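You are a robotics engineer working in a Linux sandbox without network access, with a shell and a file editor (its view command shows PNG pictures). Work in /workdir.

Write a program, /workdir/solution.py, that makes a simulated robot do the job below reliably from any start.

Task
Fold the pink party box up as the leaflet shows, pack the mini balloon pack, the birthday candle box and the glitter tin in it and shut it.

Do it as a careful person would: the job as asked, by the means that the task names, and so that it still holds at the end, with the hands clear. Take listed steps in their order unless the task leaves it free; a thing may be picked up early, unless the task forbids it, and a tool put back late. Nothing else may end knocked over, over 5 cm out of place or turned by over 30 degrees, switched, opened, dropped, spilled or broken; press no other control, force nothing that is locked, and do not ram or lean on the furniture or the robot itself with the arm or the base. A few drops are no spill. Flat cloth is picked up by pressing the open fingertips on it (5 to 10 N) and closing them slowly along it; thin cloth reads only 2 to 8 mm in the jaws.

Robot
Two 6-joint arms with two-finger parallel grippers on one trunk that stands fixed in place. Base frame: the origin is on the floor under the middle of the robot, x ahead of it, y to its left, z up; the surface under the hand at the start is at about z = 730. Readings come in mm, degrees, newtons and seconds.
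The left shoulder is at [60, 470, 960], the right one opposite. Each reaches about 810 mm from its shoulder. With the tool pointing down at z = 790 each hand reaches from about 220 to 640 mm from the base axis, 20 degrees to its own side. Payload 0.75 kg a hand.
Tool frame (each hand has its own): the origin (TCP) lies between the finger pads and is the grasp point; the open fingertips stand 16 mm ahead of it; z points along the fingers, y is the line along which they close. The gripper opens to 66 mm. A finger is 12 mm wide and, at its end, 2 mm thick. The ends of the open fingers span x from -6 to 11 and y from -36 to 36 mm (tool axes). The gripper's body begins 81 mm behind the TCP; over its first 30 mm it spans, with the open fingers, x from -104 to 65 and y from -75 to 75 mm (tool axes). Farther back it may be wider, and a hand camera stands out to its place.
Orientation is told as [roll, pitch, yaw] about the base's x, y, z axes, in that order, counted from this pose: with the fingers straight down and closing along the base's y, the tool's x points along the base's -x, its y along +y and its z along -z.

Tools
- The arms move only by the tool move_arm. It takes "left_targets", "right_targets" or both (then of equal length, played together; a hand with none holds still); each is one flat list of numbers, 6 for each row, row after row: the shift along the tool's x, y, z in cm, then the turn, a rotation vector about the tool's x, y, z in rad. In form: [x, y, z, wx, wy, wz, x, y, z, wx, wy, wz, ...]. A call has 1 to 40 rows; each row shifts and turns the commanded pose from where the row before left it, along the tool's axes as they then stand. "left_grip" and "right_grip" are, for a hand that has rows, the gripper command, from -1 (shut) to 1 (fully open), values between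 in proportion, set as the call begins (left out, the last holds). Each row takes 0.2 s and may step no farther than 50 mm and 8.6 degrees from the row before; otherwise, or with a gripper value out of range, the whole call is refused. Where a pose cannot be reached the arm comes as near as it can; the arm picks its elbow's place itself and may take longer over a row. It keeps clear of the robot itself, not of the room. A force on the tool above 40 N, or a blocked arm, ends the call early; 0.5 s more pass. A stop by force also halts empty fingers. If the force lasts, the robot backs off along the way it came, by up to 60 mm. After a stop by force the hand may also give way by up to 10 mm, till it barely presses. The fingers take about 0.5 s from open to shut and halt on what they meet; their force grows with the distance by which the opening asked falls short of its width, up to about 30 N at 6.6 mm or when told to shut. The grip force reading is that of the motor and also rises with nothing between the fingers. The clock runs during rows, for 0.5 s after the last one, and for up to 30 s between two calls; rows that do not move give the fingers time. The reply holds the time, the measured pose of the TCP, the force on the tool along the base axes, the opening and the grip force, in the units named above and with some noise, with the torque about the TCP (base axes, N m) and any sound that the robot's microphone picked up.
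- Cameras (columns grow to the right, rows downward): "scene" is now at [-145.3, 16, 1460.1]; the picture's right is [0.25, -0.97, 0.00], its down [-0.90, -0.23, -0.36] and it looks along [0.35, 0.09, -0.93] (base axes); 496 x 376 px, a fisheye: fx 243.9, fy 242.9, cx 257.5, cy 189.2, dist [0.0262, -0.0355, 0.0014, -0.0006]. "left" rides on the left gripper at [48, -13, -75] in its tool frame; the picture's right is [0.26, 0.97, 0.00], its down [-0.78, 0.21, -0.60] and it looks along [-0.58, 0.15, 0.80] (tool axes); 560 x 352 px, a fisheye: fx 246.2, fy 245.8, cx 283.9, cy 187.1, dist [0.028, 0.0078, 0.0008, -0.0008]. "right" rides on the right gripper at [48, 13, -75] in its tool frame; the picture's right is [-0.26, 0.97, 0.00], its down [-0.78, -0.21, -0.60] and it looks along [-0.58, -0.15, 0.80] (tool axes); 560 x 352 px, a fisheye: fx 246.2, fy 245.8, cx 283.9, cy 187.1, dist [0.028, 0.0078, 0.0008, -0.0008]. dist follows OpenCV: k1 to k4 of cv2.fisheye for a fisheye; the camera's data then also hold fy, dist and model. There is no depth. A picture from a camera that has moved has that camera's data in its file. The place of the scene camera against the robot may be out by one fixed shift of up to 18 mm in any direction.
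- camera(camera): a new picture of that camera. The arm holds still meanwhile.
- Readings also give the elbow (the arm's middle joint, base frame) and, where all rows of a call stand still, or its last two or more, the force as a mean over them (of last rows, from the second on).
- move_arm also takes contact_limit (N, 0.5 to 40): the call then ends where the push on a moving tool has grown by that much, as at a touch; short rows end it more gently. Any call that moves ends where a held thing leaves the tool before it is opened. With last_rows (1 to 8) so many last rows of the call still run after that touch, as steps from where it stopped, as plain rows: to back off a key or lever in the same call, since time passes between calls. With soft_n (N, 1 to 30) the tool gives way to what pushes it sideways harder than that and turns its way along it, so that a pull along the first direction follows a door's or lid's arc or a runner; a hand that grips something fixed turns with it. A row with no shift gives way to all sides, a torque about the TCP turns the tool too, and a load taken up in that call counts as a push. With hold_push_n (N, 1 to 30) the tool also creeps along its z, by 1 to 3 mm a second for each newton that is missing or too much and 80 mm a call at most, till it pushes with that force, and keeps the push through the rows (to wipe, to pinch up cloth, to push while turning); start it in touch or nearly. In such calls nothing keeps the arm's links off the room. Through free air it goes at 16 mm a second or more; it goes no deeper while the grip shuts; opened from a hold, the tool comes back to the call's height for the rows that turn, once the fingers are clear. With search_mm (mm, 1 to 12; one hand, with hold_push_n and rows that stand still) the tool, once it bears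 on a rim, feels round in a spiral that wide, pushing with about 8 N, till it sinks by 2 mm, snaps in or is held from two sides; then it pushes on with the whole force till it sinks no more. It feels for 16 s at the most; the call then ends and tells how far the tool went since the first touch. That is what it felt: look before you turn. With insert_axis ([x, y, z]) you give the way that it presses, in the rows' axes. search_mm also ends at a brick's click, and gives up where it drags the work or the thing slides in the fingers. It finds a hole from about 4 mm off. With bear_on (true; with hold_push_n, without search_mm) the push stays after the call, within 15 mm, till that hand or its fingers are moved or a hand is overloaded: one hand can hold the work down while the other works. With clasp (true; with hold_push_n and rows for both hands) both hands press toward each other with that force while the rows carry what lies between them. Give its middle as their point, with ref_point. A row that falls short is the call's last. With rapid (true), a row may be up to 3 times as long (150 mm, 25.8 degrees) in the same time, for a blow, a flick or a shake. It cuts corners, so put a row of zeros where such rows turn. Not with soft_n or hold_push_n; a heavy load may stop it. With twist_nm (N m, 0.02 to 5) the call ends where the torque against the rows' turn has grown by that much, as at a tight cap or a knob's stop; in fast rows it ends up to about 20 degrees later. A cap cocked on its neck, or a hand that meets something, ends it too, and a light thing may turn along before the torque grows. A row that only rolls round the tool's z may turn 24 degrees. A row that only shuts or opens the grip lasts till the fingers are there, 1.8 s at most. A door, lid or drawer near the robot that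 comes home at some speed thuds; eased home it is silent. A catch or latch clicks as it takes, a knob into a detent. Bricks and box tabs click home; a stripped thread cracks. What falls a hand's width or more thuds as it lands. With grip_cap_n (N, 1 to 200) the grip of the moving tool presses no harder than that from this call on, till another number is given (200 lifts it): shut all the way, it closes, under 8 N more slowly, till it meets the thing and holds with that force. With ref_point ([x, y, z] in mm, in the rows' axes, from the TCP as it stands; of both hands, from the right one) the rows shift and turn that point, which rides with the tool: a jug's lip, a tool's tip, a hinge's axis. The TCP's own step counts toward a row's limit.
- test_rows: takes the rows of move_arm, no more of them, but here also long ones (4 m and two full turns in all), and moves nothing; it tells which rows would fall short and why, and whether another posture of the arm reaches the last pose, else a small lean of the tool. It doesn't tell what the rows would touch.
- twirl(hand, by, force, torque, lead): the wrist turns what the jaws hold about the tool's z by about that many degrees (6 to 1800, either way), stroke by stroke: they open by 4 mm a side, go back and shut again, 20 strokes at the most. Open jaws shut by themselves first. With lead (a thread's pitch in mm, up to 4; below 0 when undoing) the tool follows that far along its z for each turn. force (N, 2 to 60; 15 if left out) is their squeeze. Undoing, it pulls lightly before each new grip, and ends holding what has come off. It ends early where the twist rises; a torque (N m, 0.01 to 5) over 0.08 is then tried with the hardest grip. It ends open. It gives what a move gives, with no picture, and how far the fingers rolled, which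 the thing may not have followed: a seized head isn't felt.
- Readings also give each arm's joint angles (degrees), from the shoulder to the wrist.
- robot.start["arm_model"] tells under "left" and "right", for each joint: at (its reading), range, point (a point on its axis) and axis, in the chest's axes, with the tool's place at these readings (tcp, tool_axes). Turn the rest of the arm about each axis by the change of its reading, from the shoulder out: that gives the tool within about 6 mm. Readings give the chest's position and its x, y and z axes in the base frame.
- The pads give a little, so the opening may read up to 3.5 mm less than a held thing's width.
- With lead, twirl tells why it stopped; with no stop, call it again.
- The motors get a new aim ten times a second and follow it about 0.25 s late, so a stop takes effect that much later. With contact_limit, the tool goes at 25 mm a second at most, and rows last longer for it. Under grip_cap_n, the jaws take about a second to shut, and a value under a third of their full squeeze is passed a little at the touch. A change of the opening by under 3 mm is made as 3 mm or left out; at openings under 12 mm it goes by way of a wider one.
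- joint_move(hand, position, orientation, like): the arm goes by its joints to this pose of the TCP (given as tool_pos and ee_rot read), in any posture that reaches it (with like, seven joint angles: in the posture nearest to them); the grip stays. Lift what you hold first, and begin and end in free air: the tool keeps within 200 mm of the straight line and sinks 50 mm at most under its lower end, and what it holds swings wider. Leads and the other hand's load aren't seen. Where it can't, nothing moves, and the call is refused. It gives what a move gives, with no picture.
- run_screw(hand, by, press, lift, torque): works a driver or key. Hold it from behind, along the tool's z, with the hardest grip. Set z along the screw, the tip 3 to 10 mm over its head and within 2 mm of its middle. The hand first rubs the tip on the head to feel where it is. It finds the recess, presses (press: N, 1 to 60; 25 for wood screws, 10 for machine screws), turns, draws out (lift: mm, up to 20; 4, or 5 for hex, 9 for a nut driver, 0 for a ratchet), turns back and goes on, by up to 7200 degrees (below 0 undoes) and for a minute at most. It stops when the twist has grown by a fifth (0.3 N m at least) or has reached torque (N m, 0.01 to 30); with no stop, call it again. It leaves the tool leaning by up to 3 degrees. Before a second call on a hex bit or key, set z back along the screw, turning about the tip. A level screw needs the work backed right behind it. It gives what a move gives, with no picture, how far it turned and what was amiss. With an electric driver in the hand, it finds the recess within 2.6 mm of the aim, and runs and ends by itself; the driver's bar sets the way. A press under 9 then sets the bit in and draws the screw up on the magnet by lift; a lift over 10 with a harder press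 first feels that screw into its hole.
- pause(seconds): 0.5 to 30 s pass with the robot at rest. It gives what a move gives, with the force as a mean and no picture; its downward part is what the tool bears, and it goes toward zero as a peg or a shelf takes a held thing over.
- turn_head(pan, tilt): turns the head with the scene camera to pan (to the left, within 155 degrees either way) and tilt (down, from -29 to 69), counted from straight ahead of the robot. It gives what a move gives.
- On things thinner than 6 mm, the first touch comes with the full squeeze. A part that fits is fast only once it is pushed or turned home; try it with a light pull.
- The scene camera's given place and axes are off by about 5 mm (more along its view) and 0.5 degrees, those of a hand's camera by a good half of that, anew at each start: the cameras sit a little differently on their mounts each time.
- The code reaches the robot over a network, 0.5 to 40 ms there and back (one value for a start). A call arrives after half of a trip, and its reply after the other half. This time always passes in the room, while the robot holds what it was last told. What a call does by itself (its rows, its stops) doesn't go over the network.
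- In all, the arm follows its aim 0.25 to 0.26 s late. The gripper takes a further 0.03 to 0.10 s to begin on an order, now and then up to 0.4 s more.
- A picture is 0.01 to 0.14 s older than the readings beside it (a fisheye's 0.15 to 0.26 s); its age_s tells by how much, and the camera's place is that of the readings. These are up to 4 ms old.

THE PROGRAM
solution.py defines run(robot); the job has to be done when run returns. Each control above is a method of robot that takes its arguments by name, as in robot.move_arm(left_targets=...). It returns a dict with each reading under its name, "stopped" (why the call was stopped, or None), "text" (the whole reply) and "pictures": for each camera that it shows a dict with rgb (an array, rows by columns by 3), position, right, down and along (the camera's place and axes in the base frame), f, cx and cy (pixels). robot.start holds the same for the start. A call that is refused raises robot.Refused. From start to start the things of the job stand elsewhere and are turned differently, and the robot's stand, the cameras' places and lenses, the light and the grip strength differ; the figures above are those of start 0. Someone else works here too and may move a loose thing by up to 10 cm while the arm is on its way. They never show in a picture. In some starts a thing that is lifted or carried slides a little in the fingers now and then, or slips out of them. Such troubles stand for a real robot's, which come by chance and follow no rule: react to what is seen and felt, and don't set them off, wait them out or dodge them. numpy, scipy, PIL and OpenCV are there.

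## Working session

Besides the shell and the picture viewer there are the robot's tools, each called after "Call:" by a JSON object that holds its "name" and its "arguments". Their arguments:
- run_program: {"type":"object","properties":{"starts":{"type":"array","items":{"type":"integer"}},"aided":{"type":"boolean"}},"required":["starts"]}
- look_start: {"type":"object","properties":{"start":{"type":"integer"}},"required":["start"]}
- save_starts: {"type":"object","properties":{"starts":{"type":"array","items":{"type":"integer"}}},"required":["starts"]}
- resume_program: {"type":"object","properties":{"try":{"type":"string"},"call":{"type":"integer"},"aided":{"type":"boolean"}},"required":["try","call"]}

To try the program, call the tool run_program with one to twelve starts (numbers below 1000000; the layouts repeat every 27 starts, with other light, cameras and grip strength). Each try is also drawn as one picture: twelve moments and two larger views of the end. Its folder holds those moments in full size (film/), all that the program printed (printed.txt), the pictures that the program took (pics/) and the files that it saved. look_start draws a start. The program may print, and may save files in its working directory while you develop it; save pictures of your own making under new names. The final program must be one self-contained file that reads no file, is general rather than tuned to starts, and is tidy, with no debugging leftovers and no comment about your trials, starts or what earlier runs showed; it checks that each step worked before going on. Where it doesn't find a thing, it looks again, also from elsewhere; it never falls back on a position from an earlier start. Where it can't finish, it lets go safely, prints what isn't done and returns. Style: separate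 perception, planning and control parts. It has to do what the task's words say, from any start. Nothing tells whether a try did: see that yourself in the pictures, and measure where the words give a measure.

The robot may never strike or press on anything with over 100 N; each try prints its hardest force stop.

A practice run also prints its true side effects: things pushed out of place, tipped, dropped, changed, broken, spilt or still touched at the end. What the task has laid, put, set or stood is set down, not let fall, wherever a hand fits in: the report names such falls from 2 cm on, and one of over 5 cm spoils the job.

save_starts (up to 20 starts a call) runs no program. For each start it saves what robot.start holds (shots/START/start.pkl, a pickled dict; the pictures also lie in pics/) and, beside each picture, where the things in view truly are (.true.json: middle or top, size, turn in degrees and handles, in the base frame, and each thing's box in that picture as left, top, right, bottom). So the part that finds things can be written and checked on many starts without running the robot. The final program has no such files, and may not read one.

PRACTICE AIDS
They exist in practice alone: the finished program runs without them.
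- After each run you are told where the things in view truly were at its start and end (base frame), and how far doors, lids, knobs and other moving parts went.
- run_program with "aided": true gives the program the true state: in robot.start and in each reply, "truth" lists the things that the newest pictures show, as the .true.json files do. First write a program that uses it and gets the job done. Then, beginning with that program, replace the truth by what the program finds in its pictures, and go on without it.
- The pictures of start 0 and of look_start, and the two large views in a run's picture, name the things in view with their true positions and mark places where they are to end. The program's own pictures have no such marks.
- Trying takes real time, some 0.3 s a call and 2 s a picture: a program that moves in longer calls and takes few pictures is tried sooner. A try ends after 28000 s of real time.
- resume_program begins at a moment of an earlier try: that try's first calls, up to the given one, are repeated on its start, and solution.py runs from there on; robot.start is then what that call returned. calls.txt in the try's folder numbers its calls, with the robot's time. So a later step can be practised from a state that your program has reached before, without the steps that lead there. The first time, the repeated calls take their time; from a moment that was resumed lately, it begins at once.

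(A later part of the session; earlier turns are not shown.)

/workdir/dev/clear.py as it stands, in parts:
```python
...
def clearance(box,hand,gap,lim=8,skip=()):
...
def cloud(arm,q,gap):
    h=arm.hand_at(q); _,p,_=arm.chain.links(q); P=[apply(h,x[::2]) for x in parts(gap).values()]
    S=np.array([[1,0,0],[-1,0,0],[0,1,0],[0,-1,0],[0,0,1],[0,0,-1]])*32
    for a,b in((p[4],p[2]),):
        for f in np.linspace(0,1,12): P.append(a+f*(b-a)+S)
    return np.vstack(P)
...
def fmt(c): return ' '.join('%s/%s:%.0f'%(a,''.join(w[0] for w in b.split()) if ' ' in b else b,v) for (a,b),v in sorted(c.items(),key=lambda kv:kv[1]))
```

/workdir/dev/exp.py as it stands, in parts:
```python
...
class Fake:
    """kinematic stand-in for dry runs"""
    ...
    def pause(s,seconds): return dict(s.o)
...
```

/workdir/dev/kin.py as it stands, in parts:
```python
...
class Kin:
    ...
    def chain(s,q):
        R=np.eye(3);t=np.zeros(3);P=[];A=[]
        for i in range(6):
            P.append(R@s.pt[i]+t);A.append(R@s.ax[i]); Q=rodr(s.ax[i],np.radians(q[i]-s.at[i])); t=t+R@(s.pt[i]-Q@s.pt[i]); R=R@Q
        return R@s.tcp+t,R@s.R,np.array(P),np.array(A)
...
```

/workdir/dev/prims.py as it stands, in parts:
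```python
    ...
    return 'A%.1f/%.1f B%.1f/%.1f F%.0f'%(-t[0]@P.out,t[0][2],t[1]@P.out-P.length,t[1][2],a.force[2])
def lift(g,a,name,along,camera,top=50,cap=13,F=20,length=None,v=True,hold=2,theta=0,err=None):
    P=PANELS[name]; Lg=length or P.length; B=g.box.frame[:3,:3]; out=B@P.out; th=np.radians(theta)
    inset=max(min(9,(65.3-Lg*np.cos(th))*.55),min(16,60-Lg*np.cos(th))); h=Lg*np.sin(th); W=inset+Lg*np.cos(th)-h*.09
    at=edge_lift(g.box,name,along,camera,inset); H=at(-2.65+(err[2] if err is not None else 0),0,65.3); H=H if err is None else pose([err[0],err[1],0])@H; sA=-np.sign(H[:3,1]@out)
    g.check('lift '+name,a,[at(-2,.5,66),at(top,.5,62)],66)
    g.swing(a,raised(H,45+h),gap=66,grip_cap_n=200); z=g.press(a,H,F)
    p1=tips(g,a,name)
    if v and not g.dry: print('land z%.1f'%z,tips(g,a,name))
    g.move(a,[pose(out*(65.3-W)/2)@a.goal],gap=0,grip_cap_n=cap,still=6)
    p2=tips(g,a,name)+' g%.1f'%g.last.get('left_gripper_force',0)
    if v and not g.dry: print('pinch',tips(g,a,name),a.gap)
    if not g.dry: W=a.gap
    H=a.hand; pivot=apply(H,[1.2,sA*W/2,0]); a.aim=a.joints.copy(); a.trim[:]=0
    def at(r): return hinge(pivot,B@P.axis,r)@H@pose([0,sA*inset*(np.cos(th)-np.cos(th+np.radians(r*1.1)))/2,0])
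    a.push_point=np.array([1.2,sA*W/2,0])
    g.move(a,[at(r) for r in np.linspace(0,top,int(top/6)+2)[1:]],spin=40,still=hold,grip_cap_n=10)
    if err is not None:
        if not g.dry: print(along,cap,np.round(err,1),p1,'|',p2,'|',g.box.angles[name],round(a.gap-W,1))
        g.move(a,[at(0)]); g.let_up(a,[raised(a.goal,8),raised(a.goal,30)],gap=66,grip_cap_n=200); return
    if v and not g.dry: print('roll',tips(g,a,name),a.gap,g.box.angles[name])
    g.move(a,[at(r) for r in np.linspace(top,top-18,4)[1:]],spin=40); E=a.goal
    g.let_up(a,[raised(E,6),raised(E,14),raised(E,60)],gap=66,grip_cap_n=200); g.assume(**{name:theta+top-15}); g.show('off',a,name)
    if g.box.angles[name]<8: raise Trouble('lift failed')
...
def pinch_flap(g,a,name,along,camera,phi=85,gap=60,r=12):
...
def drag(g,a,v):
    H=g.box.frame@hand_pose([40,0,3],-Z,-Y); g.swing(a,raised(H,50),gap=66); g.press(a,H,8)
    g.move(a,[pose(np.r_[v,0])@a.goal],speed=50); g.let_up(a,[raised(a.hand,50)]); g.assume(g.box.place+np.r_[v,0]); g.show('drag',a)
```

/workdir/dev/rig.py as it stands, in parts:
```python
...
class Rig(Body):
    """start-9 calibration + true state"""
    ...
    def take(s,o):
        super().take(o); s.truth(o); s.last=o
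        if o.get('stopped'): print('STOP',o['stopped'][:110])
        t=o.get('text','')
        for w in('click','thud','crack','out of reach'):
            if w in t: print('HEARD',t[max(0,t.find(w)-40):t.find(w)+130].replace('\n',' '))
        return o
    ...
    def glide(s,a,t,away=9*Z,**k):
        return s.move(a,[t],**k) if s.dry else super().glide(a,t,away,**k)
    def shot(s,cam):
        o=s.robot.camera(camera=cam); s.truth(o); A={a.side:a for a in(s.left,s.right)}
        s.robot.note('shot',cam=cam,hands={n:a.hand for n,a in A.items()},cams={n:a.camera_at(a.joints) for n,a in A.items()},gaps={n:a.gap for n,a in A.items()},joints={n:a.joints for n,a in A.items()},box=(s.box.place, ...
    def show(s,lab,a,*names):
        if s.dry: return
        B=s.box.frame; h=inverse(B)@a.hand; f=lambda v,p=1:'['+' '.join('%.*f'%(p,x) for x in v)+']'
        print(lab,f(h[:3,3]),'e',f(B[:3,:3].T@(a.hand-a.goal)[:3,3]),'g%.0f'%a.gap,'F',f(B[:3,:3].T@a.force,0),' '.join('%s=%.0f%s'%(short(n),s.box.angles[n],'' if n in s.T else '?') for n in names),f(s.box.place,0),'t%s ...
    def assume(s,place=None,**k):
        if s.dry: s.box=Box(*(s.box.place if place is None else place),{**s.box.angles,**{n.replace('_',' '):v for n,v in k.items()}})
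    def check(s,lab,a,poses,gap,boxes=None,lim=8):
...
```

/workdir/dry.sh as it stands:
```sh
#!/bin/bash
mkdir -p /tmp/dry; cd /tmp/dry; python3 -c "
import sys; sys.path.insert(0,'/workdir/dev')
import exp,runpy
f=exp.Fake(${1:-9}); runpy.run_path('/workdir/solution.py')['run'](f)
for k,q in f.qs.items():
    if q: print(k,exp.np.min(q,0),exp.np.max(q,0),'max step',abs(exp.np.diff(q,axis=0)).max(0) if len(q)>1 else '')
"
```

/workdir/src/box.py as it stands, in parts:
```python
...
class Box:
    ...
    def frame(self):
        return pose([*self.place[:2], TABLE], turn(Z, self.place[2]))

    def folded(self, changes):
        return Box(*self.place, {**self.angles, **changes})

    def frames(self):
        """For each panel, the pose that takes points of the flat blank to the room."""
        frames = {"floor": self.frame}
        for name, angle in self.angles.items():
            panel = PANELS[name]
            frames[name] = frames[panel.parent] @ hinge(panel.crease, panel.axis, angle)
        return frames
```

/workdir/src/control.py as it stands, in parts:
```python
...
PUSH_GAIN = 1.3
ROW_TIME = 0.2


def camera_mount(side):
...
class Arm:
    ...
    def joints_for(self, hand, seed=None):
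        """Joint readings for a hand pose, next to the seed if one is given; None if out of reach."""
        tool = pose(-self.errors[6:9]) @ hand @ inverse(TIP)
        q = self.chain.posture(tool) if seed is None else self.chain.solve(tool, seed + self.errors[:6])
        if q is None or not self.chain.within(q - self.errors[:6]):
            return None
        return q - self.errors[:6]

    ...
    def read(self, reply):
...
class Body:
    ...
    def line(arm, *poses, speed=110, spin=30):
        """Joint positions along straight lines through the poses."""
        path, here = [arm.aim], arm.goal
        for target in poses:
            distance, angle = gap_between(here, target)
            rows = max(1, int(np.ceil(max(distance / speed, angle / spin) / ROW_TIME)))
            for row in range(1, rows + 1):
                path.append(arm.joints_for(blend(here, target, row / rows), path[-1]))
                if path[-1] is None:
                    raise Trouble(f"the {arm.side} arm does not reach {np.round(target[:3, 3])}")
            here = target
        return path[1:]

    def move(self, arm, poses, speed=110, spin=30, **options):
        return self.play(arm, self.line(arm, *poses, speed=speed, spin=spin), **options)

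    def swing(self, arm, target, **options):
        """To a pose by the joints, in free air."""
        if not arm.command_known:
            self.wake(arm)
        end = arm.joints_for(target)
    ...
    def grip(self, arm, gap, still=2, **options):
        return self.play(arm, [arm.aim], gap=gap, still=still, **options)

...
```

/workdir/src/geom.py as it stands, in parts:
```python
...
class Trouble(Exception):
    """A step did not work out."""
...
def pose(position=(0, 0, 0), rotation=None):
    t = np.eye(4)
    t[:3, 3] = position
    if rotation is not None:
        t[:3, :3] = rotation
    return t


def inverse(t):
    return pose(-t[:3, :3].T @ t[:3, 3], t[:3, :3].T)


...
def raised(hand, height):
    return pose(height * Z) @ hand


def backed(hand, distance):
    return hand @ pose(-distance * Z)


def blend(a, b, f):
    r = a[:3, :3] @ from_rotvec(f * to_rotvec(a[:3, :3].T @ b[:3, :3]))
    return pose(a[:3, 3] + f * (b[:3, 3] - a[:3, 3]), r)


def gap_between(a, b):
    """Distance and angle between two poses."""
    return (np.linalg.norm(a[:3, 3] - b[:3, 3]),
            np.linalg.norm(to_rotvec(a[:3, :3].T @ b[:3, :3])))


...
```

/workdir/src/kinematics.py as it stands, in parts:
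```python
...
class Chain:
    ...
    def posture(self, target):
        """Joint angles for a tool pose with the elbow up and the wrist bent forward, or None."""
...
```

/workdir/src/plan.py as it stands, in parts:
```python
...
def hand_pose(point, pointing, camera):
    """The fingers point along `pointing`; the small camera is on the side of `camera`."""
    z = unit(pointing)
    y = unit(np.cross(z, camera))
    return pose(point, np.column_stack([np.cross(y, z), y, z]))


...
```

```bash
cd /workdir
sed -n 25,50p runs/033_start9/calls.txt | cut -c1-150; cat dev/base.py | head -60
```

```text
25 58.4 s move_arm
26 60.0 s move_arm
27 61.9 s move_arm
28 63.5 s move_arm
29 64.5 s move_arm
30 65.2 s move_arm
31 67.1 s move_arm
32 70.1 s move_arm
33 71.2 s move_arm
34 72.8 s move_arm
35 74.7 s move_arm
36 76.0 s move_arm
37 77.3 s move_arm
38 80.1 s move_arm
39 82.8 s move_arm
40 84.4 s move_arm
41 86.9 s pause
42 88.2 s move_arm
43 90.9 s move_arm
44 93.7 s move_arm
45 95.2 s move_arm
46 97.7 s pause
47 99.2 s move_arm
48 102.0 s move_arm
49 104.7 s move_arm
50 106.2 s move_arm
import numpy as np, pickle
from scipy.spatial.transform import Rotation as Ro
R0=np.diag([-1.,1,-1])
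def rot(rpy): return Ro.from_euler('xyz',rpy,degrees=True).as_matrix()@R0
def rpy(R): return Ro.from_matrix(R@R0).as_euler('xyz',degrees=True)
def Rx(a): return Ro.from_euler('x',a,degrees=True).as_matrix()
def Ry(a): return Ro.from_euler('y',a,degrees=True).as_matrix()
def Rz(a): return Ro.from_euler('z',a,degrees=True).as_matrix()
class Logged:
    """Wraps the robot, keeps every call and reply in log.pkl"""
    def __init__(s,robot):
        s._r=robot; s.start=robot.start; s.Refused=robot.Refused; s.f=open('log.pkl','wb'); s.tag=''; s.n=0
        s._put('start',{},robot.start)
    def _put(s,name,k,o):
        o=dict(o)
        pickle.dump((s.n,s.tag,name,k,o),s.f); s.f.flush(); s.n+=1
    def note(s,name,**k):
        pickle.dump((s.n-1,s.tag,'note:'+name,k,{}),s.f); s.f.flush()
    def __getattr__(s,name):
        def call(**k):
            o=getattr(s._r,name)(**k); s._put(name,k,o); return o
        return call
def readlog(path):
    out=[]
    with open(path+'/log.pkl','rb') as f:
        while True:
            try: out.append(pickle.load(f))
            except EOFError: return out
class Arm:
    def __init__(s,robot,side):
        s.r=robot;s.side=side
        s.p=np.array(robot.start[side+'_tool_pos'],float); s.R=rot(robot.start[side+'_ee_rot'])
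    def go(s,p,R=None,step=30,still=0,**k):
        p=np.array(p,float); R=s.R if R is None else R
        rv=Ro.from_matrix(s.R.T@R).as_rotvec()
        n=int(max(1,np.ceil(np.linalg.norm(p-s.p)/step),np.ceil(np.linalg.norm(rv)/0.14)))
        rows=[];Rc=s.R.copy()
        for i in range(n):
            rows+=list(Rc.T@(p-s.p)/n/10)+list(rv/n)
            Rc=Rc@Ro.from_rotvec(rv/n).as_matrix()
        rows+=[0]*6*still
        if 'grip' in k: k[s.side+'_grip']=k.pop('grip')
        o=s.r.move_arm(**{s.side+'_targets':[float(x) for x in rows]},**k)
        s.p=p;s.R=R
        s.r.note('cmd',side=s.side,p=p,R=R)
        return o
```

```bash
cd /workdir; cat > solution.py <<'E'
import sys,time; sys.path.insert(0,'/workdir/dev')
from prims import *
def run(robot):
    g=Rig(robot); L,R=g.left,g.right; g.shot('scene'); n='front wall'
    drag(g,L,[28,0])
    lift(g,L,n,30,Y,top=57,v=False)
    lift(g,L,n,30,Y,top=57,theta=g.box.angles[n],v=False)
    at=pinch_flap(g,L,n,30,Y,r=16); t0=85
    if not .3<L.gap<5 and not g.dry: return
    def wait(s):
        while s>0: g.take(g.robot.pause(seconds=min(s,30))); s-=30
    for t,hd in((116,5),(116,10),(116,30),(116,60),(116,120)):
        g.move(L,[at(x) for x in np.linspace(t0,t,8)[1:]],spin=35,gap=0); f0=L.force.round(); wait(hd); top=g.box.angles[n]; gp=L.gap
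        t0=95; g.move(L,[at(x) for x in np.linspace(t,t0,8)[1:]],spin=35); g.grip(L,60); r1=g.box.angles[n]; wait(4); print(t,hd,top,gp,r1,g.box.angles[n],g.box.place.round(),time.time()%1000)
        g.grip(L,0)
    g.grip(L,60); g.move(L,[backed(L.goal,70)])
    for i in range(3): wait(30); print(g.box.angles[n])
E
./dry.sh | tail -3
```

```text
84
84
left [ 26.9  10.8  80.1  -6.3  24.7 -75.8] [ 43.9  54.9 128.2  21.7  94.5 122.4] max step [2.8 5.8 6.5 7.9 7.2 9.6]
```

Call:
{"name": "run_program", "arguments": {"starts": [9], "aided": true}}

```text
start 9: the program ran to its end; ended at 426 s after 66 calls; force stops 0; side effects: none; picture: runs/034_start9/film.png
truly, at the start (base frame, mm): pink party box middle [358.0, 220.0, 731.0], turned -92.0 degrees; mini balloon pack middle [347.0, -141.0, 747.0], turned 90.0 degrees; pink party box inside top [362.0, 220.0, 733.0], turned -92.0 degrees; birthday candle box middle [517.0, -151.0, 747.0], turned 83.0 degrees; glitter tin middle [432.0, -146.0, 747.0], turned 86.0 degrees; pink party box back wall middle [437.0, 218.0, 731.0], turned to -0.0 degrees (shut 90.0, open 0.0); pink party box right back ear middle [433.0, 116.0, 731.0], turned to 0.0 degrees (shut 90.0, open 0.0); pink party box front wall middle [280.0, 222.0, 731.0], turned to 0.0 degrees (shut 90.0, open 0.0); pink party box right outer wall middle [355.0, 109.0, 731.0], turned to -0.0 degrees (shut 90.0, open 0.0); pink party box left back ear middle [439.0, 320.0, 731.0], turned to 0.0 degrees (shut 90.0, open 0.0); pink party box left outer wall middle [362.0, 331.0, 731.0], turned to -0.0 degrees (shut 90.0, open 0.0); pink party box lid middle [515.0, 215.0, 731.0], turned to -0.0 degrees (shut 90.0, open 0.0);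 pink party box right wall top middle [354.0, 78.0, 731.0], turned to -0.0 degrees (shut 90.0, open 0.0); pink party box right front ear middle [278.0, 120.0, 731.0], turned to -0.0 degrees (shut 90.0, open 0.0); pink party box left wall top middle [362.0, 362.0, 731.0], turned to -0.0 degrees (shut 90.0, open 0.0); pink party box right lid wing middle [513.0, 124.0, 731.0], turned to 0.0 degrees (shut 90.0, open 0.0)
truly, at the end (base frame, mm): pink party box middle [368.0, 216.0, 732.0], turned -91.0 degrees; mini balloon pack middle [347.0, -141.0, 747.0], turned 90.0 degrees; pink party box inside top [372.0, 216.0, 733.0], turned -91.0 degrees; birthday candle box middle [517.0, -151.0, 747.0], turned 83.0 degrees; glitter tin middle [432.0, -146.0, 747.0], turned 86.0 degrees; pink party box front wall middle [307.0, 217.0, 757.0], turned to 68.3 degrees (shut 90.0, open 0.0); pink party box left front ear middle [309.0, 319.0, 756.0], turned to 0.1 degrees (shut 90.0, open 0.0); pink party box left outer wall middle [371.0, 327.0, 732.0], turned to 0.1 degrees (shut 90.0, open 0.0); pink party box right front ear middle [305.0, 115.0, 756.0], turned to 0.0 degrees (shut 90.0, open 0.0); pink party box back wall middle [447.0, 214.0, 732.0], turned to 0.1 degrees (shut 90.0, open 0.0); pink party box left wall top middle [371.0, 358.0, 732.0], turned to -0.0 degrees (shut 90.0, open 0.0); pink party box left back ear middle [448.0, 316.0, 732.0], turned to 0.3 degrees (shut 90.0, open 0.0); pink party box right outer wall middle [366.0, 105.0, 732.0], turned to 0.0 degrees (shut 90.0, open 0.0); pink party box left inner wall middle [372.0, 388.0, 732.0], turned to -0.0 degrees (shut 90.0, open 0.0); pink party box right wall top middle [365.0, 74.0, 732.0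], turned to -0.0 degrees (shut 90.0, open 0.0); pink party box right back ear middle [443.0, 112.0, 732.0], turned to 0.2 degrees (shut 90.0, open 0.0)
truly, parts that move: pink party box back wall turns from 90 (shut) to 0 (open) degrees: -0 at the start, -0 to 0.1 on the way, 0.1 at the end; pink party box right back ear turns from 90 (shut) to 0 (open) degrees: 0 at the start, 0 to 0.2 on the way, 0.2 at the end; pink party box front wall turns from 90 (shut) to 0 (open) degrees: 0 at the start, 0 to 115.9 on the way, 68.3 at the end; pink party box right outer wall turns from 90 (shut) to 0 (open) degrees: -0 at the start, -0 to 0.3 on the way, 0 at the end; pink party box left back ear turns from 90 (shut) to 0 (open) degrees: 0 at the start, 0 to 0.4 on the way, 0.3 at the end; pink party box left outer wall turns from 90 (shut) to 0 (open) degrees: -0 at the start, -0 to 0.9 on the way, 0.1 at the end; pink party box lid turns from 90 (shut) to 0 (open) degrees: -0 at the start, -0 to -0 on the way, 0 at the end; pink party box right wall top turns from 90 (shut) to 0 (open) degrees: -0 at the start, -0.1 to -0 on the way, -0 at the end
drag [45.1 -0.1 55.3] e [1.9 0.4 1.8] g66 F [1 0 -5]  [377 217 -2] t0
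off [-78.3 29.5 78.4] e [-3.4 0.3 -0.9] g66 F [1 -1 -5] fw=25 [376 217 -2] t0
off [-73.3 30.9 76.6] e [-6.3 -0.1 -0.7] g66 F [-1 -0 -5] fw=57 [372 217 -2] t0
by [-58.1 29.6 18.0] e [-0.8 -0.4 0.5] g60 F [2 1 4] fw=57 [372 217 -2] t0
pinch [-54.2 30.5 20.4] e [-0.8 -1.2 2.0] g2 F [1 -0 1] fw=84 [368 215 -2] t0
116 5 114.7 1.8 66.3 66.3 [368. 216.  -2.] 540.4611146450043
116 10 115.8 1.8 68.2 68.2 [368. 215.  -1.] 550.9358606338501
116 30 115.5 1.8 68.2 68.2 [368. 216.  -1.] 571.6958591938019
116 60 115.9 1.8 68.3 68.3 [368. 215.  -2.] 607.792756319046
116 120 115.8 1.8 68.3 68.3 [368. 215.  -2.] 674.0910151004791
68.3
68.3
68.3
```

```bash
cd /workdir
cat > dev/e20.py <<'E'
import sys; sys.path[:0]=['/workdir/dev','/workdir/src']
from rig import *
g=Rig(Fake(9)); L,R=g.left,g.right
def side_pinch(b,name,m,beta,r,y,up):
    P=PANELS[name]; d=-(np.cos(np.radians(beta))*m*Y+np.sin(np.radians(beta))*P.out)
    return b.frames()[name]@hand_pose(P.crease+P.out*r+m*y*Y,d,up*P.out)
def env(a,q,gap):
    W=clear.cloud(a,q,gap); h=W[:,2]-730
    st=np.hypot(np.maximum(490+.3*h-W[:,0],0),np.maximum(350-W[:,1],0)).min()
    pl=np.hypot(np.maximum(W[:,0]-177,0),np.maximum(W[:,2]-837,0)).min()
    bo=np.hypot(np.maximum(W[:,1]-8,0),np.maximum(W[:,2]-756,0)).min()
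    return 'stand %.0f plat %.0f board %.0f'%(st,pl,bo)
if __name__=='__main__':
  for beta,r,y in((45,42,72),(42,42,72),(48,42,74),(45,46,70)):
    for up in(-1,):
        print('beta',beta,r,y,up)
        b=Box(320,215,0,{'front wall':84,'left inner wall':29,'right inner wall':29})
        for ph in(42,46):
            H=side_pinch(b.folded({'back wall':ph}),'back wall',1,beta,r,y,up)
            print('  entry',ph,clear.fmt(clear.clearance(b.folded({'back wall':25}),H,50,10)))
        for ph in(120,135,140):
            bb=b.folded({'back wall':ph}); H=side_pinch(bb,'back wall',1,beta,r,y,up)
            print('  ',ph,clear.fmt({k:v for k,v in clear.clearance(bb,H,3,10).items() if not(k[0][0]=='f' and k[1] in('back wall','left back ear','left lid wing','lid'))}))
  for a,m in((L,1),(R,-1)):
    for place in((320,215,0),(280,215,0),(300,200,20),(330,200,30),(330,250,-20),(400,215,0),(400,215,-20)):
        for ph in(44,90,138):
            bb=Box(*place,{'back wall':ph}); H=side_pinch(bb,'back wall',m,45,42,72,-1); q=a.joints_for(H)
            print(a.side,place,ph,None if q is None else (q.round(),env(a,q,40)))
E
python3 dev/e20.py
```

```text
beta 45 42 72 -1
  entry 42 f+/llw:-22 rail/llw:0 f+/table:7 f+/lid:8 rail/table:8 f+/bw:8 f+/lbe:9
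  entry 46 f+/llw:-21 rail/llw:-1 f+/lid:4 f+/bw:4 f+/lbe:6 f+/table:10
   120 rail/llw:-1
   135 rail/llw:-1 cam/liw:4 rail/lfe:6 f-/lfe:9
   140 rail/llw:-1 cam/liw:-1 f-/lfe:-1 rail/lfe:3 rail/table:3 motor/platform:4
beta 42 42 72 -1
  entry 42 f+/llw:-19 rail/llw:3 rail/table:5 f+/table:7 f+/lid:8 f+/bw:8 f+/lbe:9
  entry 46 f+/llw:-20 rail/llw:3 f+/lid:4 f+/bw:4 f+/lbe:6 f+/table:10
   120 rail/llw:3
   135 cam/liw:0 rail/llw:3 rail/lfe:6 f-/lfe:10
   140 cam/liw:-1 f-/lfe:1 rail/table:1 rail/llw:3 rail/lfe:3 motor/platform:4
beta 48 42 74 -1
  entry 42 f+/llw:-23 rail/llw:1 f+/table:7 f+/lid:8 f+/bw:8 f+/lbe:9
  entry 46 f+/llw:-23 rail/llw:-1 f+/bw:4 f+/lid:5 f+/lbe:5
   120 rail/llw:-3 d405/tf:8
   135 rail/llw:-3 rail/lfe:7 cam/liw:8 d405/tf:8 f-/lfe:9
   140 rail/llw:-3 f-/lfe:-0 cam/liw:2 rail/lfe:4 motor/platform:4 rail/table:6 d405/tf:8
beta 45 46 70 -1
  entry 42 f+/llw:-23 rail/llw:1 f+/lid:6 f+/bw:8 f+/lbe:9 f+/table:9
  entry 46 f+/llw:-22 rail/llw:0 f+/lid:2 f+/bw:4 f+/lbe:5
   120 rail/llw:-3
   135 rail/llw:-3 rail/lfe:7 cam/liw:8 f-/lfe:9
   140 rail/llw:-3 f-/lfe:0 cam/liw:3 rail/lfe:4 motor/platform:4 rail/table:6
left (320, 215, 0) 44 (array([  4.,  50.,  93.,  49.,  81., -97.]), 'stand 0 plat 208 board 277')
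left (320, 215, 0) 90 (array([   6.,   26.,  130.,   74.,   46., -151.]), 'stand 72 plat 118 board 277')
left (320, 215, 0) 138 (array([ 11.,  40., 155., 143.,  72., 109.]), 'stand 157 plat 20 board 277')
left (280, 215, 0) 44 (array([   4.,   46.,  104.,   50.,   77., -102.]), 'stand 11 plat 168 board 277')
left (280, 215, 0) 90 (array([   7.,   23.,  138.,   80.,   44., -158.]), 'stand 112 plat 78 board 277')
left (280, 215, 0) 138 (array([ 15.,  45., 161., 148.,  81., 104.]), 'stand 195 plat 0 board 277')
left (300, 200, 20) 44 (array([  -1.,   40.,  120.,   65.,   66., -108.]), 'stand 51 plat 136 board 282')
left (300, 200, 20) 90 (array([  12.,   20.,  150.,  113.,   39., -170.]), 'stand 147 plat 47 board 269')
left (300, 200, 20) 138 (array([  54.,   46.,  162., -161.,   87.,  129.]), 'stand 205 plat 0 board 244')
left (330, 200, 30) 44 (array([  -4.,   39.,  125.,   73.,   63., -110.]), 'stand 52 plat 131 board 288')
left (330, 200, 30) 90 None
left (330, 200, 30) 138 (array([  61.,   42.,  158., -146.,   76.,  131.]), 'stand 190 plat 0 board 223')
left (330, 250, -20) 44 (array([  8.,  61.,  67.,  38., 100., -95.]), 'stand 0 plat 240 board 264')
left (330, 250, -20) 90 (array([   4.,   34.,  111.,   51.,   60., -145.]), 'stand 21 plat 171 board 284')
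left (330, 250, -20) 138 (array([ -5.,  38., 138., 100.,  60., 124.]), 'stand 99 plat 64 board 297')
left (400, 215, 0) 44 (array([  3.,  61.,  67.,  48.,  92., -86.]), 'stand 0 plat 253 board 277')
left (400, 215, 0) 90 (array([   5.,   34.,  112.,   64.,   50., -138.]), 'stand 0 plat 198 board 277')
left (400, 215, 0) 138 (array([  8.,  38., 140., 134.,  59., 121.]), 'stand 82 plat 82 board 277')
left (400, 215, -20) 44 None
left (400, 215, -20) 90 (array([   8.,   43.,   91.,   49.,   65., -134.]), 'stand 0 plat 241 board 249')
left (400, 215, -20) 138 (array([  2.,  40., 124., 101.,  56., 137.]), 'stand 29 plat 130 board 262')
right (320, 215, 0) 44 None
right (320, 215, 0) 90 (array([ 56.,  61.,  55.,  45.,  35., -69.]), 'stand 233 plat 118 board 46')
right (320, 215, 0) 138 (array([  70.,   57.,   78., -138.,   22.,   87.]), 'stand 255 plat 21 board 17')
right (280, 215, 0) 44 None
right (280, 215, 0) 90 (array([ 60.,  56.,  65.,  49.,  29., -72.]), 'stand 255 plat 78 board 46')
right (280, 215, 0) 138 (array([  75.,   55.,   83., -133.,   26.,   86.]), 'stand 281 plat 0 board 17')
right (300, 200, 20) 44 None
right (300, 200, 20) 90 None
right (300, 200, 20) 138 (array([ 62.,  56.,  80., 148.,  21., 144.]), 'stand 253 plat 47 board 10')
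right (330, 200, 30) 44 None
right (330, 200, 30) 90 None
right (330, 200, 30) 138 None
right (330, 250, -20) 44 None
right (330, 250, -20) 90 (array([ 64.,  59.,  59.,  14.,  19., -21.]), 'stand 230 plat 76 board 59')
right (330, 250, -20) 138 (array([ 79.,  68.,  54., -84.,  40.,  46.]), 'stand 243 plat 0 board 63')
right (400, 215, 0) 44 None
right (400, 215, 0) 90 None
right (400, 215, 0) 138 (array([  62.,   62.,   67., -144.,   13.,   88.]), 'stand 217 plat 85 board 17')
right (400, 215, -20) 44 None
right (400, 215, -20) 90 (array([ 56.,  60.,  56.,  27.,  23., -39.]), 'stand 233 plat 146 board 41')
right (400, 215, -20) 138 (array([ 71.,  65.,  61., -93.,  33.,  52.]), 'stand 232 plat 26 board 31')
```

```bash
cd /workdir; python3 - <<'E'
import re
s=open('dev/prims.py').read()
s=s.replace("hold=2,theta=0,err=None):","hold=2,theta=0,err=None,inset=None):").replace("    inset=max(min(9,","    inset=inset or max(min(9,")
s+='''
def wait(g,s): g.take(g.robot.pause(seconds=s))
def side_pinch(b,name,m,beta,r,y,up=-1):
    P=PANELS[name]; d=-(np.cos(np.radians(beta))*m*Y+np.sin(np.radians(beta))*P.out)
    return b.frames()[name]@hand_pose(P.crease+P.out*r+m*y*Y,d,up*P.out)
def env(a,q,gap):
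    W=clear.cloud(a,q,gap); h=W[:,2]-730
    st=np.hypot(np.maximum(490+.3*h-W[:,0],0),np.maximum(350-W[:,1],0)).min()
    pl=np.hypot(np.maximum(W[:,0]-177,0),np.maximum(W[:,2]-837,0)).min()
    bo=np.hypot(np.maximum(W[:,1]-8,0),np.maximum(W[:,2]-756,0)).min()
    return 'stand %.0f plat %.0f board %.0f'%(st,pl,bo)
def tow(g,a,place):
    g.move(a,[Box(*place).frame@inverse(g.box.frame)@a.goal],speed=70,spin=20); g.assume(place)
'''
open('dev/prims.py','w').write(s)
E
cat > dev/e21.py <<'E'
from prims import *
g=Rig(Fake(9)); L,R=g.left,g.right
print(R.chain.limits.T)
for beta,r,y in((35,48,68),(38,46,69),(40,44,70)):
    print('beta',beta,r,y)
    b=Box(345,235,-25,{'front wall':81})
    for ph in(42,44):
        H=side_pinch(b.folded({'back wall':ph}),'back wall',-1,beta,r,y)
        print('  entry',ph,clear.fmt(clear.clearance(b.folded({'back wall':31}),H,56,10)))
    for ph in(120,135,138):
        bb=b.folded({'back wall':ph}); H=side_pinch(bb,'back wall',-1,beta,r,y)
        print('  ',ph,clear.fmt({k:v for k,v in clear.clearance(bb,H,3,10).items() if not(k[0][0]=='f' and k[1] in('back wall','right back ear','right lid wing','lid'))}))
for place in((345,235,-25),(345,220,-30),(345,220,-15),(345,215,0),(380,215,10)):
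    for ph in(43,60,90,115,137):
        bb=Box(*place,{'back wall':ph}); H=side_pinch(bb,'back wall',-1,38,46,69); q=R.joints_for(H); q2=R.chain.posture(H@inverse(TIP))
        print(place,ph,(None,q2) if q is None else (q.round(),env(R,q,40)))
E
cd dev; python3 e21.py
```

```text
[[-175. -104.    2. -175. -105. -175.]
 [ 175.   70.  178.  175.  126.  175.]]
beta 35 48 68
  entry 42 rail/table:3 f-/table:6 rail/rlw:8 f-/rlw:9
  entry 44 f-/rlw:5 rail/table:7 rail/rlw:8 f-/table:9
   120 motor/platform:6 rail/rlw:8
   135 motor/platform:-8 d405/platform:3 rail/rfe:7 rail/rlw:8 rail/table:9 rail/platform:9
   138 motor/platform:-8 d405/platform:-5 rail/table:3 rail/rfe:5 rail/platform:7 f+/rfe:8 rail/rlw:8
beta 38 46 69
  entry 42 rail/table:4 rail/rlw:5 f-/table:6 f-/rlw:8
  entry 44 f-/rlw:4 rail/rlw:5 rail/table:8 f-/table:9
   120 rail/rlw:5
   135 motor/platform:-8 d405/platform:5 rail/rlw:5 rail/rfe:6 rail/platform:9
   138 motor/platform:-8 d405/platform:-3 rail/table:4 rail/rfe:4 rail/rlw:5 f+/rfe:7 rail/platform:7
beta 40 44 70
  entry 42 rail/rlw:4 rail/table:5 f-/table:6 f-/rlw:8
  entry 44 rail/rlw:4 f-/rlw:4 f-/table:7 rail/table:9
   120 rail/rlw:4
   135 motor/platform:-8 rail/rlw:4 rail/rfe:5 d405/platform:6 rail/platform:10
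   138 motor/platform:-8 d405/platform:-2 rail/rlw:4 rail/rfe:4 rail/table:5 f+/rfe:6 rail/platform:8
(345, 235, -25) 43 (array([ 50.,  67.,  58.,  91.,  41., -64.]), 'stand 235 plat 160 board 0')
(345, 235, -25) 60 (array([ 54.,  60.,  65.,  85.,  28., -71.]), 'stand 237 plat 137 board 19')
(345, 235, -25) 90 (array([ 64.,  55.,  70.,  22.,   4., -26.]), 'stand 240 plat 76 board 42')
(345, 235, -25) 115 (array([ 72.,  58.,  68., -88.,  21.,  69.]), 'stand 244 plat 36 board 52')
(345, 235, -25) 137 (array([ 78.,  65.,  61., -96.,  39.,  62.]), 'stand 248 plat 0 board 50')
(345, 220, -30) 43 (array([ 50.,  61.,  71., 104.,  38., -76.]), 'stand 257 plat 144 board 0')
(345, 220, -30) 60 (array([ 55.,  56.,  75., 102.,  24., -85.]), 'stand 258 plat 123 board 11')
(345, 220, -30) 90 (array([ 65.,  52.,  76., -94.,   5.,  93.]), 'stand 259 plat 64 board 34')
(345, 220, -30) 115 (array([ 74.,  57.,  71., -89.,  27.,  74.]), 'stand 261 plat 26 board 46')
(345, 220, -30) 137 (array([ 79.,  65.,  62., -93.,  44.,  62.]), 'stand 263 plat 0 board 44')
(345, 220, -15) 43 (None, array([ 45.8,  74.3,  41.1,  77.1,  52.9, -50.4]))
(345, 220, -15) 60 (array([ 50.,  66.,  53.,  72.,  41., -64.]), 'stand 234 plat 162 board 14')
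(345, 220, -15) 90 (array([ 59.,  56.,  69.,  69.,  15., -83.]), 'stand 239 plat 101 board 34')
(345, 220, -15) 115 (array([  67.,   55.,   74., -122.,   10.,   94.]), 'stand 245 plat 58 board 34')
(345, 220, -15) 137 (array([  73.,   60.,   74., -122.,   30.,   80.]), 'stand 251 plat 0 board 23')
(345, 215, 0) 43 (None, None)
(345, 215, 0) 60 (None, None)
(345, 215, 0) 90 (array([ 53.,  63.,  53.,  59.,  34., -82.]), 'stand 220 plat 143 board 39')
(345, 215, 0) 115 (array([  60.,   57.,   71.,  104.,   11., -145.]), 'stand 231 plat 93 board 28')
(345, 215, 0) 137 (array([  65.,   58.,   77., -168.,   22.,  114.]), 'stand 240 plat 44 board 11')
(380, 215, 10) 43 (None, None)
(380, 215, 10) 60 (None, None)
(380, 215, 10) 90 (None, None)
(380, 215, 10) 115 (array([  53.,   65.,   52.,   67.,   27., -116.]), 'stand 203 plat 154 board 30')
(380, 215, 10) 137 (array([ 57.,  63.,  67., 138.,  20., 157.]), 'stand 213 plat 103 board 11')
```

```bash
cd /workdir; cat > dev/e21.py <<'E'
from prims import *
g=Rig(Fake(9)); L,R=g.left,g.right
for beta,r,y in((38,46,71),(42,44,72),(45,42,74)):
    print('beta',beta,r,y)
    b=Box(400,215,0,{'front wall':81})
    for ph in(42,44):
        H=side_pinch(b.folded({'back wall':ph}),'back wall',1,beta,r,y,1)
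        print('  entry',ph,clear.fmt(clear.clearance(b.folded({'back wall':31}),H,56,10)))
    for ph in(120,135,138):
        bb=b.folded({'back wall':ph}); H=side_pinch(bb,'back wall',1,beta,r,y,1)
        print('  ',ph,clear.fmt({k:v for k,v in clear.clearance(bb,H,3,10).items() if not(k[0][0]=='f' and k[1] in('back wall','left back ear','left lid wing','lid'))}))
for up in(1,-1):
  for place,ph in(((345,205,25),43),((345,205,15),43),((360,205,15),70),((380,205,5),100),((400,205,0),120),((400,205,0),137),((400,205,-10),137)):
        bb=Box(*place,{'back wall':ph}); H=side_pinch(bb,'back wall',1,40,45,71,up); q=L.joints_for(H)
        print(up,place,ph,None if q is None else (q.round(),env(L,q,40)))
E
cd dev; python3 e21.py
```

```text
beta 38 46 71
  entry 42 rail/table:-1 f-/table:3 d405/table:6 cam/llw:6
  entry 44 rail/table:3 f-/llw:6 f-/table:6 d405/table:7 cam/llw:7
   120 cam/llw:5
   135 rail/table:5 cam/llw:5 rail/lfe:8 d405/table:8 rail/liw:9
   138 rail/table:-1 cam/llw:5 d405/table:6 rail/liw:6 rail/lfe:6 f+/lfe:9
beta 42 44 72
  entry 42 rail/table:2 cam/llw:4 f-/table:6 rail/llw:9 f-/llw:9
  entry 44 f-/llw:5 cam/llw:5 rail/table:6 f-/table:8 rail/llw:9
   120 cam/llw:2 rail/llw:9
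   135 cam/llw:2 rail/lfe:6 rail/table:8 rail/llw:9
   138 rail/table:2 cam/llw:2 rail/lfe:4 f+/lfe:8 rail/llw:9 rail/liw:10
beta 45 42 74
  entry 42 cam/llw:1 rail/table:3 f-/table:6 rail/llw:7 f-/llw:9
  entry 44 cam/llw:4 f-/llw:4 f-/table:7 rail/llw:7 rail/table:7
   120 cam/llw:2 rail/llw:7
   135 cam/llw:2 rail/lfe:6 rail/llw:7 rail/table:9
   138 cam/llw:2 rail/table:3 rail/lfe:4 rail/llw:7 f+/lfe:8
1 (345, 205, 25) 43 (array([ -5.,  43., 118.,  72.,  67.,  71.]), 'stand 41 plat 125 board 290')
1 (345, 205, 15) 43 (array([ -2.,  47., 106.,  63.,  73.,  77.]), 'stand 5 plat 172 board 282')
1 (360, 205, 15) 70 (array([  1.,  34., 121.,  73.,  55.,  52.]), 'stand 33 plat 151 board 276')
1 (380, 205, 5) 100 (array([  5.,  30., 128.,  90.,  46.,  12.]), 'stand 41 plat 145 board 267')
1 (400, 205, 0) 120 (array([  5.,  34., 131., 108.,  49., -23.]), 'stand 48 plat 145 board 264')
1 (400, 205, 0) 137 (array([  6.,  39., 137., 127.,  61., -55.]), 'stand 63 plat 97 board 264')
1 (400, 205, -10) 137 (array([  3.,  40., 129., 110.,  59., -47.]), 'stand 24 plat 138 board 259')
-1 (345, 205, 25) 43 (array([  -5.,   43.,  117.,   71.,   68., -108.]), 'stand 23 plat 160 board 291')
-1 (345, 205, 15) 43 (array([  -2.,   47.,  106.,   63.,   73., -102.]), 'stand 0 plat 194 board 283')
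-1 (360, 205, 15) 70 (array([   1.,   34.,  121.,   73.,   55., -127.]), 'stand 30 plat 158 board 277')
-1 (380, 205, 5) 100 (array([   5.,   30.,  128.,   90.,   46., -167.]), 'stand 45 plat 144 board 268')
-1 (400, 205, 0) 120 (array([  6.,  33., 131., 109.,  48., 158.]), 'stand 56 plat 140 board 266')
-1 (400, 205, 0) 137 (array([  7.,  39., 138., 128.,  61., 125.]), 'stand 83 plat 90 board 266')
-1 (400, 205, -10) 137 (array([  4.,  40., 130., 111.,  58., 133.]), 'stand 52 plat 115 board 260')
```

```bash
cd /workdir; cat >> dev/prims.py <<'E'
def back_wall(g,a,places,top=136,hold=8):
    n='back wall'; b=g.box; rest=b.angles[n]
    def at(ph,place): return side_pinch(Box(*place,{n:ph}),n,1,41,45,73,1)
    H=at(43.5,b.place); d=b.frames()[n][:3,:3]@np.array([np.sin(np.radians(41)),np.cos(np.radians(41)),0])
    g.check('entry',a,[pose(d*k)@H for k in(0,20,40,60)],56)
    g.swing(a,raised(pose(d*65)@H,60),gap=56); g.move(a,[pose(d*65)@H]); g.glide(a,H,away=d*9); g.show('in',a,n)
    g.grip(a,0,still=4,grip_cap_n=200); g.show('pinched',a,n,'left back ear','left lid wing','lid')
    if not g.dry and a.gap>6: return
    p0=b.place
    def place(ph): return p0+(np.array(places)-p0)*np.clip((ph-43.5)/75,0,1)
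    for seg in((43.5,70),(70,95),(95,120),(120,top)):
        g.move(a,[at(p,place(p)) for p in np.linspace(*seg,5)[1:]],spin=25); g.show('%d'%seg[1],a,n,'left back ear','left lid wing','lid')
    wait(g,hold); g.show('held',a,n,'lid')
    g.move(a,[at(p,places) for p in np.linspace(top,86,8)[1:]],spin=25); E=a.goal
    g.move(a,[E,E,backed(E,70)],gap=50); g.assume(places,**{n:82}); g.show('off',a,n,'left back ear','left lid wing','lid')
E
cat > solution.py <<'E'
import sys,time; sys.path.insert(0,'/workdir/dev')
from prims import *
def run(robot):
    g=Rig(robot); L,R=g.left,g.right; g.shot('scene'); n='front wall'
    drag(g,L,[28,0])
    lift(g,L,'back wall',-87,Y,top=55,length=53,inset=9,hold=35); g.assume(**{'back wall':31})
    lift(g,L,n,30,Y,top=52,v=False)
    lift(g,L,n,30,Y,top=52,theta=g.box.angles[n],v=False)
    at=pinch_flap(g,L,n,30,Y,r=20); t0=85
    if not .3<L.gap<5 and not g.dry: return
    g.move(L,[at(x) for x in np.linspace(85,136,8)[1:]],spin=35); wait(g,8); g.show('over',L,n,'back wall')
    g.move(L,[at(x) for x in np.linspace(136,85,8)[1:]],spin=35)
    tow(g,L,(345,205,25)); g.move(L,[L.goal,L.goal,backed(L.goal,70)],gap=50); g.assume(**{n:81}); g.show('towed',L,n,'back wall')
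    back_wall(g,L,(400,205,0))
E
./dry.sh
```

```text
lift back wall f-/low:-11 f-/floor:-2 f-/table:0 f+/table:1 f+/llw:3 f+/bw:4 f+/lbe:4 | arms 346 | q [  22.   33.   98. -138.   44.  -73.] [ 38.  37. 137.   2.  46.  79.]
lift front wall f+/floor:-11 f+/table:0 f-/table:1 f-/fw:5 f+/fw:5 | arms 287 | q [ 28.  24.  84.  -2.  26. -75.] [ 43.  51. 127.  21.  92. -49.]
lift front wall f+/floor:-21 f+/table:0 f-/table:1 | arms 287 | q [ 27.  25.  81.  -2.  27. -75.] [ 42.  52. 125.  21.  93. -50.]
pf  | arms 276 | q [ 41.  22. 125.  -6.  28. -48.] [ 41.  22. 125.  -6.  28. -48.]
entry rail/table:5 cam/llw:6 f-/llw:6 f-/table:8 | arms 478 | q [-13.  40. 114.  61.  67.  72.] [ -5.  43. 118.  70.  72.  75.]
left [ -14.4   10.5   80.  -138.4   11.9  -75.7] [ 54.4  52.6 138.  127.6  89.1 122.4] max step [ 3.5  5.6  6.4 37.1 10.1 38.2]
```

```bash
cd /workdir; python3 - <<'E'
s=open('src/control.py').read()
old=s[s.index("        path, here = [arm.aim], arm.goal"):s.index("    def move(self, arm, poses")]
new='''        path, here = [arm.aim], arm.goal
        for target in poses:
            distance, angle = gap_between(here, target)
            rows = max(1, int(np.ceil(max(distance / speed, angle / spin) / ROW_TIME)))
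            while True:
                part = [path[-1]]
                for row in range(1, rows + 1):
                    part.append(arm.joints_for(blend(here, target, row / rows), part[-1]))
                    if part[-1] is None:
                        raise Trouble(f"the {arm.side} arm does not reach {np.round(target[:3, 3])}")
                if np.abs(np.diff(part, axis=0)).max() < JOINT_STEP or rows > 60:
                    break
                rows += 1 + rows // 2
            path += part[1:]
            here = target
        return path[1:]

'''
s=s.replace(old,new).replace("ROW_TIME = 0.2\n","ROW_TIME = 0.2\nJOINT_STEP = 10.0\n")
open('src/control.py','w').write(s)
E
cat > solution.py <<'E'
import sys,time; sys.path.insert(0,'/workdir/dev')
from prims import *
def run(robot):
    g=Rig(robot); L,R=g.left,g.right; g.shot('scene'); n='front wall'
    drag(g,L,[28,0])
    lift(g,L,n,30,Y,top=57,v=False)
    lift(g,L,n,30,Y,top=52,theta=g.box.angles[n],v=False)
    pinch_flap(g,L,n,30,Y,r=20)
    if not .3<L.gap<5 and not g.dry: return
    tow(g,L,(350,205,25)); g.move(L,[L.goal,L.goal,backed(L.goal,70)],gap=50); g.assume(**{n:57}); g.show('towed',L,n)
    lift(g,L,'back wall',-87,Y,top=55,length=53,inset=9,hold=35); g.assume(**{'back wall':31})
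    at=pinch_flap(g,L,n,30,Y,r=20)
    g.move(L,[at(x) for x in np.linspace(85,136,8)[1:]],spin=35); wait(g,8); g.show('over',L,n,'back wall')
    g.move(L,[at(x) for x in np.linspace(136,85,8)[1:]],spin=35)
    g.move(L,[L.goal,L.goal,backed(L.goal,70)],gap=50); g.assume(**{n:81}); g.show('off',L,n,'back wall')
    back_wall(g,L,(400,205,0))
E
./dry.sh
```

```text
lift front wall f+/floor:-16 f+/table:0 f-/table:1 f-/fw:5 f+/fw:5 | arms 287 | q [ 27.  24.  80.  -2.  26. -75.] [ 43.  54. 127.  22.  98. -49.]
lift front wall f+/floor:-21 f+/table:0 f-/table:1 | arms 287 | q [ 27.  25.  81.  -2.  27. -75.] [ 42.  52. 125.  21.  94. -50.]
pf  | arms 276 | q [ 41.  22. 125.  -6.  28. -48.] [ 41.  22. 125.  -6.  28. -48.]
lift back wall rail/fw:-12 f-/low:-11 rail/lfe:-10 f-/floor:-2 f-/table:0 f+/table:1 f+/llw:3 f+/bw:4 f+/lbe:4 | arms 318 | q [ 25.  28. 119. -87.  33. -45.] [ 59.  34. 134.   3.  53.  73.]
pf  | arms 239 | q [ 53.  23. 123.  -8.  32.  -7.] [ 53.  23. 123.  -8.  32.  -7.]
entry rail/table:5 cam/llw:6 f-/llw:6 f-/table:8 | arms 478 | q [-13.  41. 113.  61.  67.  72.] [ -5.  43. 117.  70.  73.  76.]
left [-14.2  10.5  83.3 -87.8  22.6 -75.8] [ 56.9  52.9 138.  127.6  93.6 122.4] max step [6.2 5.6 6.4 8.1 7.3 9.8]
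```

Call:
{"name": "run_program", "arguments": {"starts": [9], "aided": true}}

```text
start 9: the program crashed; ended at 68 s after 38 calls; force stops 0; side effects: none; picture: runs/035_start9/film.png
truly, at the start (base frame, mm): pink party box middle [358.0, 220.0, 731.0], turned -92.0 degrees; mini balloon pack middle [347.0, -141.0, 747.0], turned 90.0 degrees; pink party box inside top [362.0, 220.0, 733.0], turned -92.0 degrees; birthday candle box middle [517.0, -151.0, 747.0], turned 83.0 degrees; glitter tin middle [432.0, -146.0, 747.0], turned 86.0 degrees; pink party box back wall middle [437.0, 218.0, 731.0], turned to -0.0 degrees (shut 90.0, open 0.0); pink party box right back ear middle [433.0, 116.0, 731.0], turned to 0.0 degrees (shut 90.0, open 0.0); pink party box front wall middle [280.0, 222.0, 731.0], turned to 0.0 degrees (shut 90.0, open 0.0); pink party box right outer wall middle [355.0, 109.0, 731.0], turned to -0.0 degrees (shut 90.0, open 0.0); pink party box left back ear middle [439.0, 320.0, 731.0], turned to 0.0 degrees (shut 90.0, open 0.0); pink party box left outer wall middle [362.0, 331.0, 731.0], turned to -0.0 degrees (shut 90.0, open 0.0); pink party box lid middle [515.0, 215.0, 731.0], turned to -0.0 degrees (shut 90.0, open 0.0); pink party box right wall top middle [354.0, 78.0, 731.0], turned to -0.0 degrees (shut 90.0, open 0.0); pink party box right front ear middle [278.0, 120.0, 731.0], turned to -0.0 degrees (shut 90.0, open 0.0); pink party box left wall top middle [362.0, 362.0, 731.0], turned to -0.0 degrees (shut 90.0, open 0.0); pink party box right lid wing middle [513.0, 124.0, 731.0], turned to 0.0 degrees (shut 90.0, open 0.0)
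truly, at the end (base frame, mm): pink party box middle [354.0, 204.0, 732.0], turned -66.0 degrees; mini balloon pack middle [347.0, -141.0, 747.0], turned 90.0 degrees; pink party box inside top [358.0, 206.0, 733.0], turned -66.0 degrees; birthday candle box middle [517.0, -151.0, 747.0], turned 83.0 degrees; glitter tin middle [432.0, -146.0, 747.0], turned 86.0 degrees; pink party box left back ear middle [384.0, 329.0, 732.0], turned to 1.2 degrees (shut 90.0, open 0.0); pink party box left outer wall middle [309.0, 305.0, 732.0], turned to 0.1 degrees (shut 90.0, open 0.0); pink party box left wall top middle [297.0, 334.0, 732.0], turned to 0.0 degrees (shut 90.0, open 0.0); pink party box back wall middle [427.0, 236.0, 732.0], turned to 0.6 degrees (shut 90.0, open 0.0); pink party box left lid wing middle [461.0, 352.0, 732.0], turned to 0.2 degrees (shut 90.0, open 0.0); pink party box left inner wall middle [285.0, 361.0, 732.0], turned to -0.0 degrees (shut 90.0, open 0.0); pink party box left front ear middle [249.0, 269.0, 751.0], turned to -0.8 degrees (shut 90.0, open 0.0); pink party box lid middle [497.0, 267.0, 732.0], turned to -0.4 degrees (shut 90.0, open 0.0); pink party box front wall middle [290.0, 175.0, 752.0], turned to 45.8 degrees (shut 90.0, open 0.0); pink party box tuck flap middle [565.0, 297.0, 732.0], turned to -0.0 degrees (shut 90.0, open 0.0); pink party box right back ear middle [467.0, 142.0, 732.0], turned to 0.4 degrees (shut 90.0, open 0.0)
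truly, parts that move: pink party box back wall turns from 90 (shut) to 0 (open) degrees: -0 at the start, -0 to 0.6 on the way, 0.6 at the end; pink party box right back ear turns from 90 (shut) to 0 (open) degrees: 0 at the start, 0 to 0.4 on the way, 0.4 at the end; pink party box front wall turns from 90 (shut) to 0 (open) degrees: 0 at the start, 0 to 115.7 on the way, 45.8 at the end; pink party box right outer wall turns from 90 (shut) to 0 (open) degrees: -0 at the start, -0 to 0.4 on the way, 0.1 at the end; pink party box left back ear turns from 90 (shut) to 0 (open) degrees: 0 at the start, 0 to 1.2 on the way, 1.2 at the end; pink party box left outer wall turns from 90 (shut) to 0 (open) degrees: -0 at the start, -0 to 0.5 on the way, 0.1 at the end; pink party box lid turns from 90 (shut) to 0 (open) degrees: -0 at the start, -0.5 to -0 on the way, -0.4 at the end; pink party box right wall top turns from 90 (shut) to 0 (open) degrees: -0 at the start, -0.1 to -0 on the way, -0.1 at the end
drag [44.3 0.6 54.2] e [1.8 1.3 0.7] g66 F [0 1 -5]  [378 217 -2] t0
off [-75.9 30.7 78.3] e [-3.6 0.3 -1.7] g66 F [-1 -0 -6] fw=27 [374 217 -2] t0
off [-71.8 29.9 75.5] e [-3.3 -2.2 -0.3] g66 F [-0 -0 -6] fw=60 [373 216 -1] t0
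by [-56.4 29.8 22.5] e [-0.6 -0.2 1.0] g60 F [2 -0 3] fw=60 [373 216 -1] t0
pinch [-54.3 31.1 24.4] e [-1.0 -0.8 2.0] g2 F [-0 0 1] fw=84 [370 215 -1] t0
towed [-65.7 32.6 91.8] e [0.2 1.4 -0.4] g50 F [0 1 -7] fw=60 [356 207 24] t0
land z0.3 A8.3/3.0 B2.5/0.4 F19
pinch A7.1/3.0 B-2.0/0.1 F22 60.0
roll A3.7/10.7 B-58.6/10.7 F4 0.0 0.6
off [73.4 89.2 79.3] e [1.5 1.9 0.1] g66 F [1 -0 -6] bw=1 [354 204 24] t0
Traceback (most recent call last):
  File "solution.py", line 11, in run
    lift(g,L,'back wall',-87,Y,top=55,length=53,inset=9,hold=35); g.assume(**{'back wall':31})
    ~~~~^^^^^^^^^^^^^^^^^^^^^^^^^^^^^^^^^^^^^^^^^^^^^^^^^^^^^^^^
  File "/workdir/dev/prims.py", line 27, in lift
    if g.box.angles[name]<8: raise Trouble('lift failed')
                             ^^^^^^^^^^^^^^^^^^^^^^^^^^^^
geom.Trouble: lift failed
```

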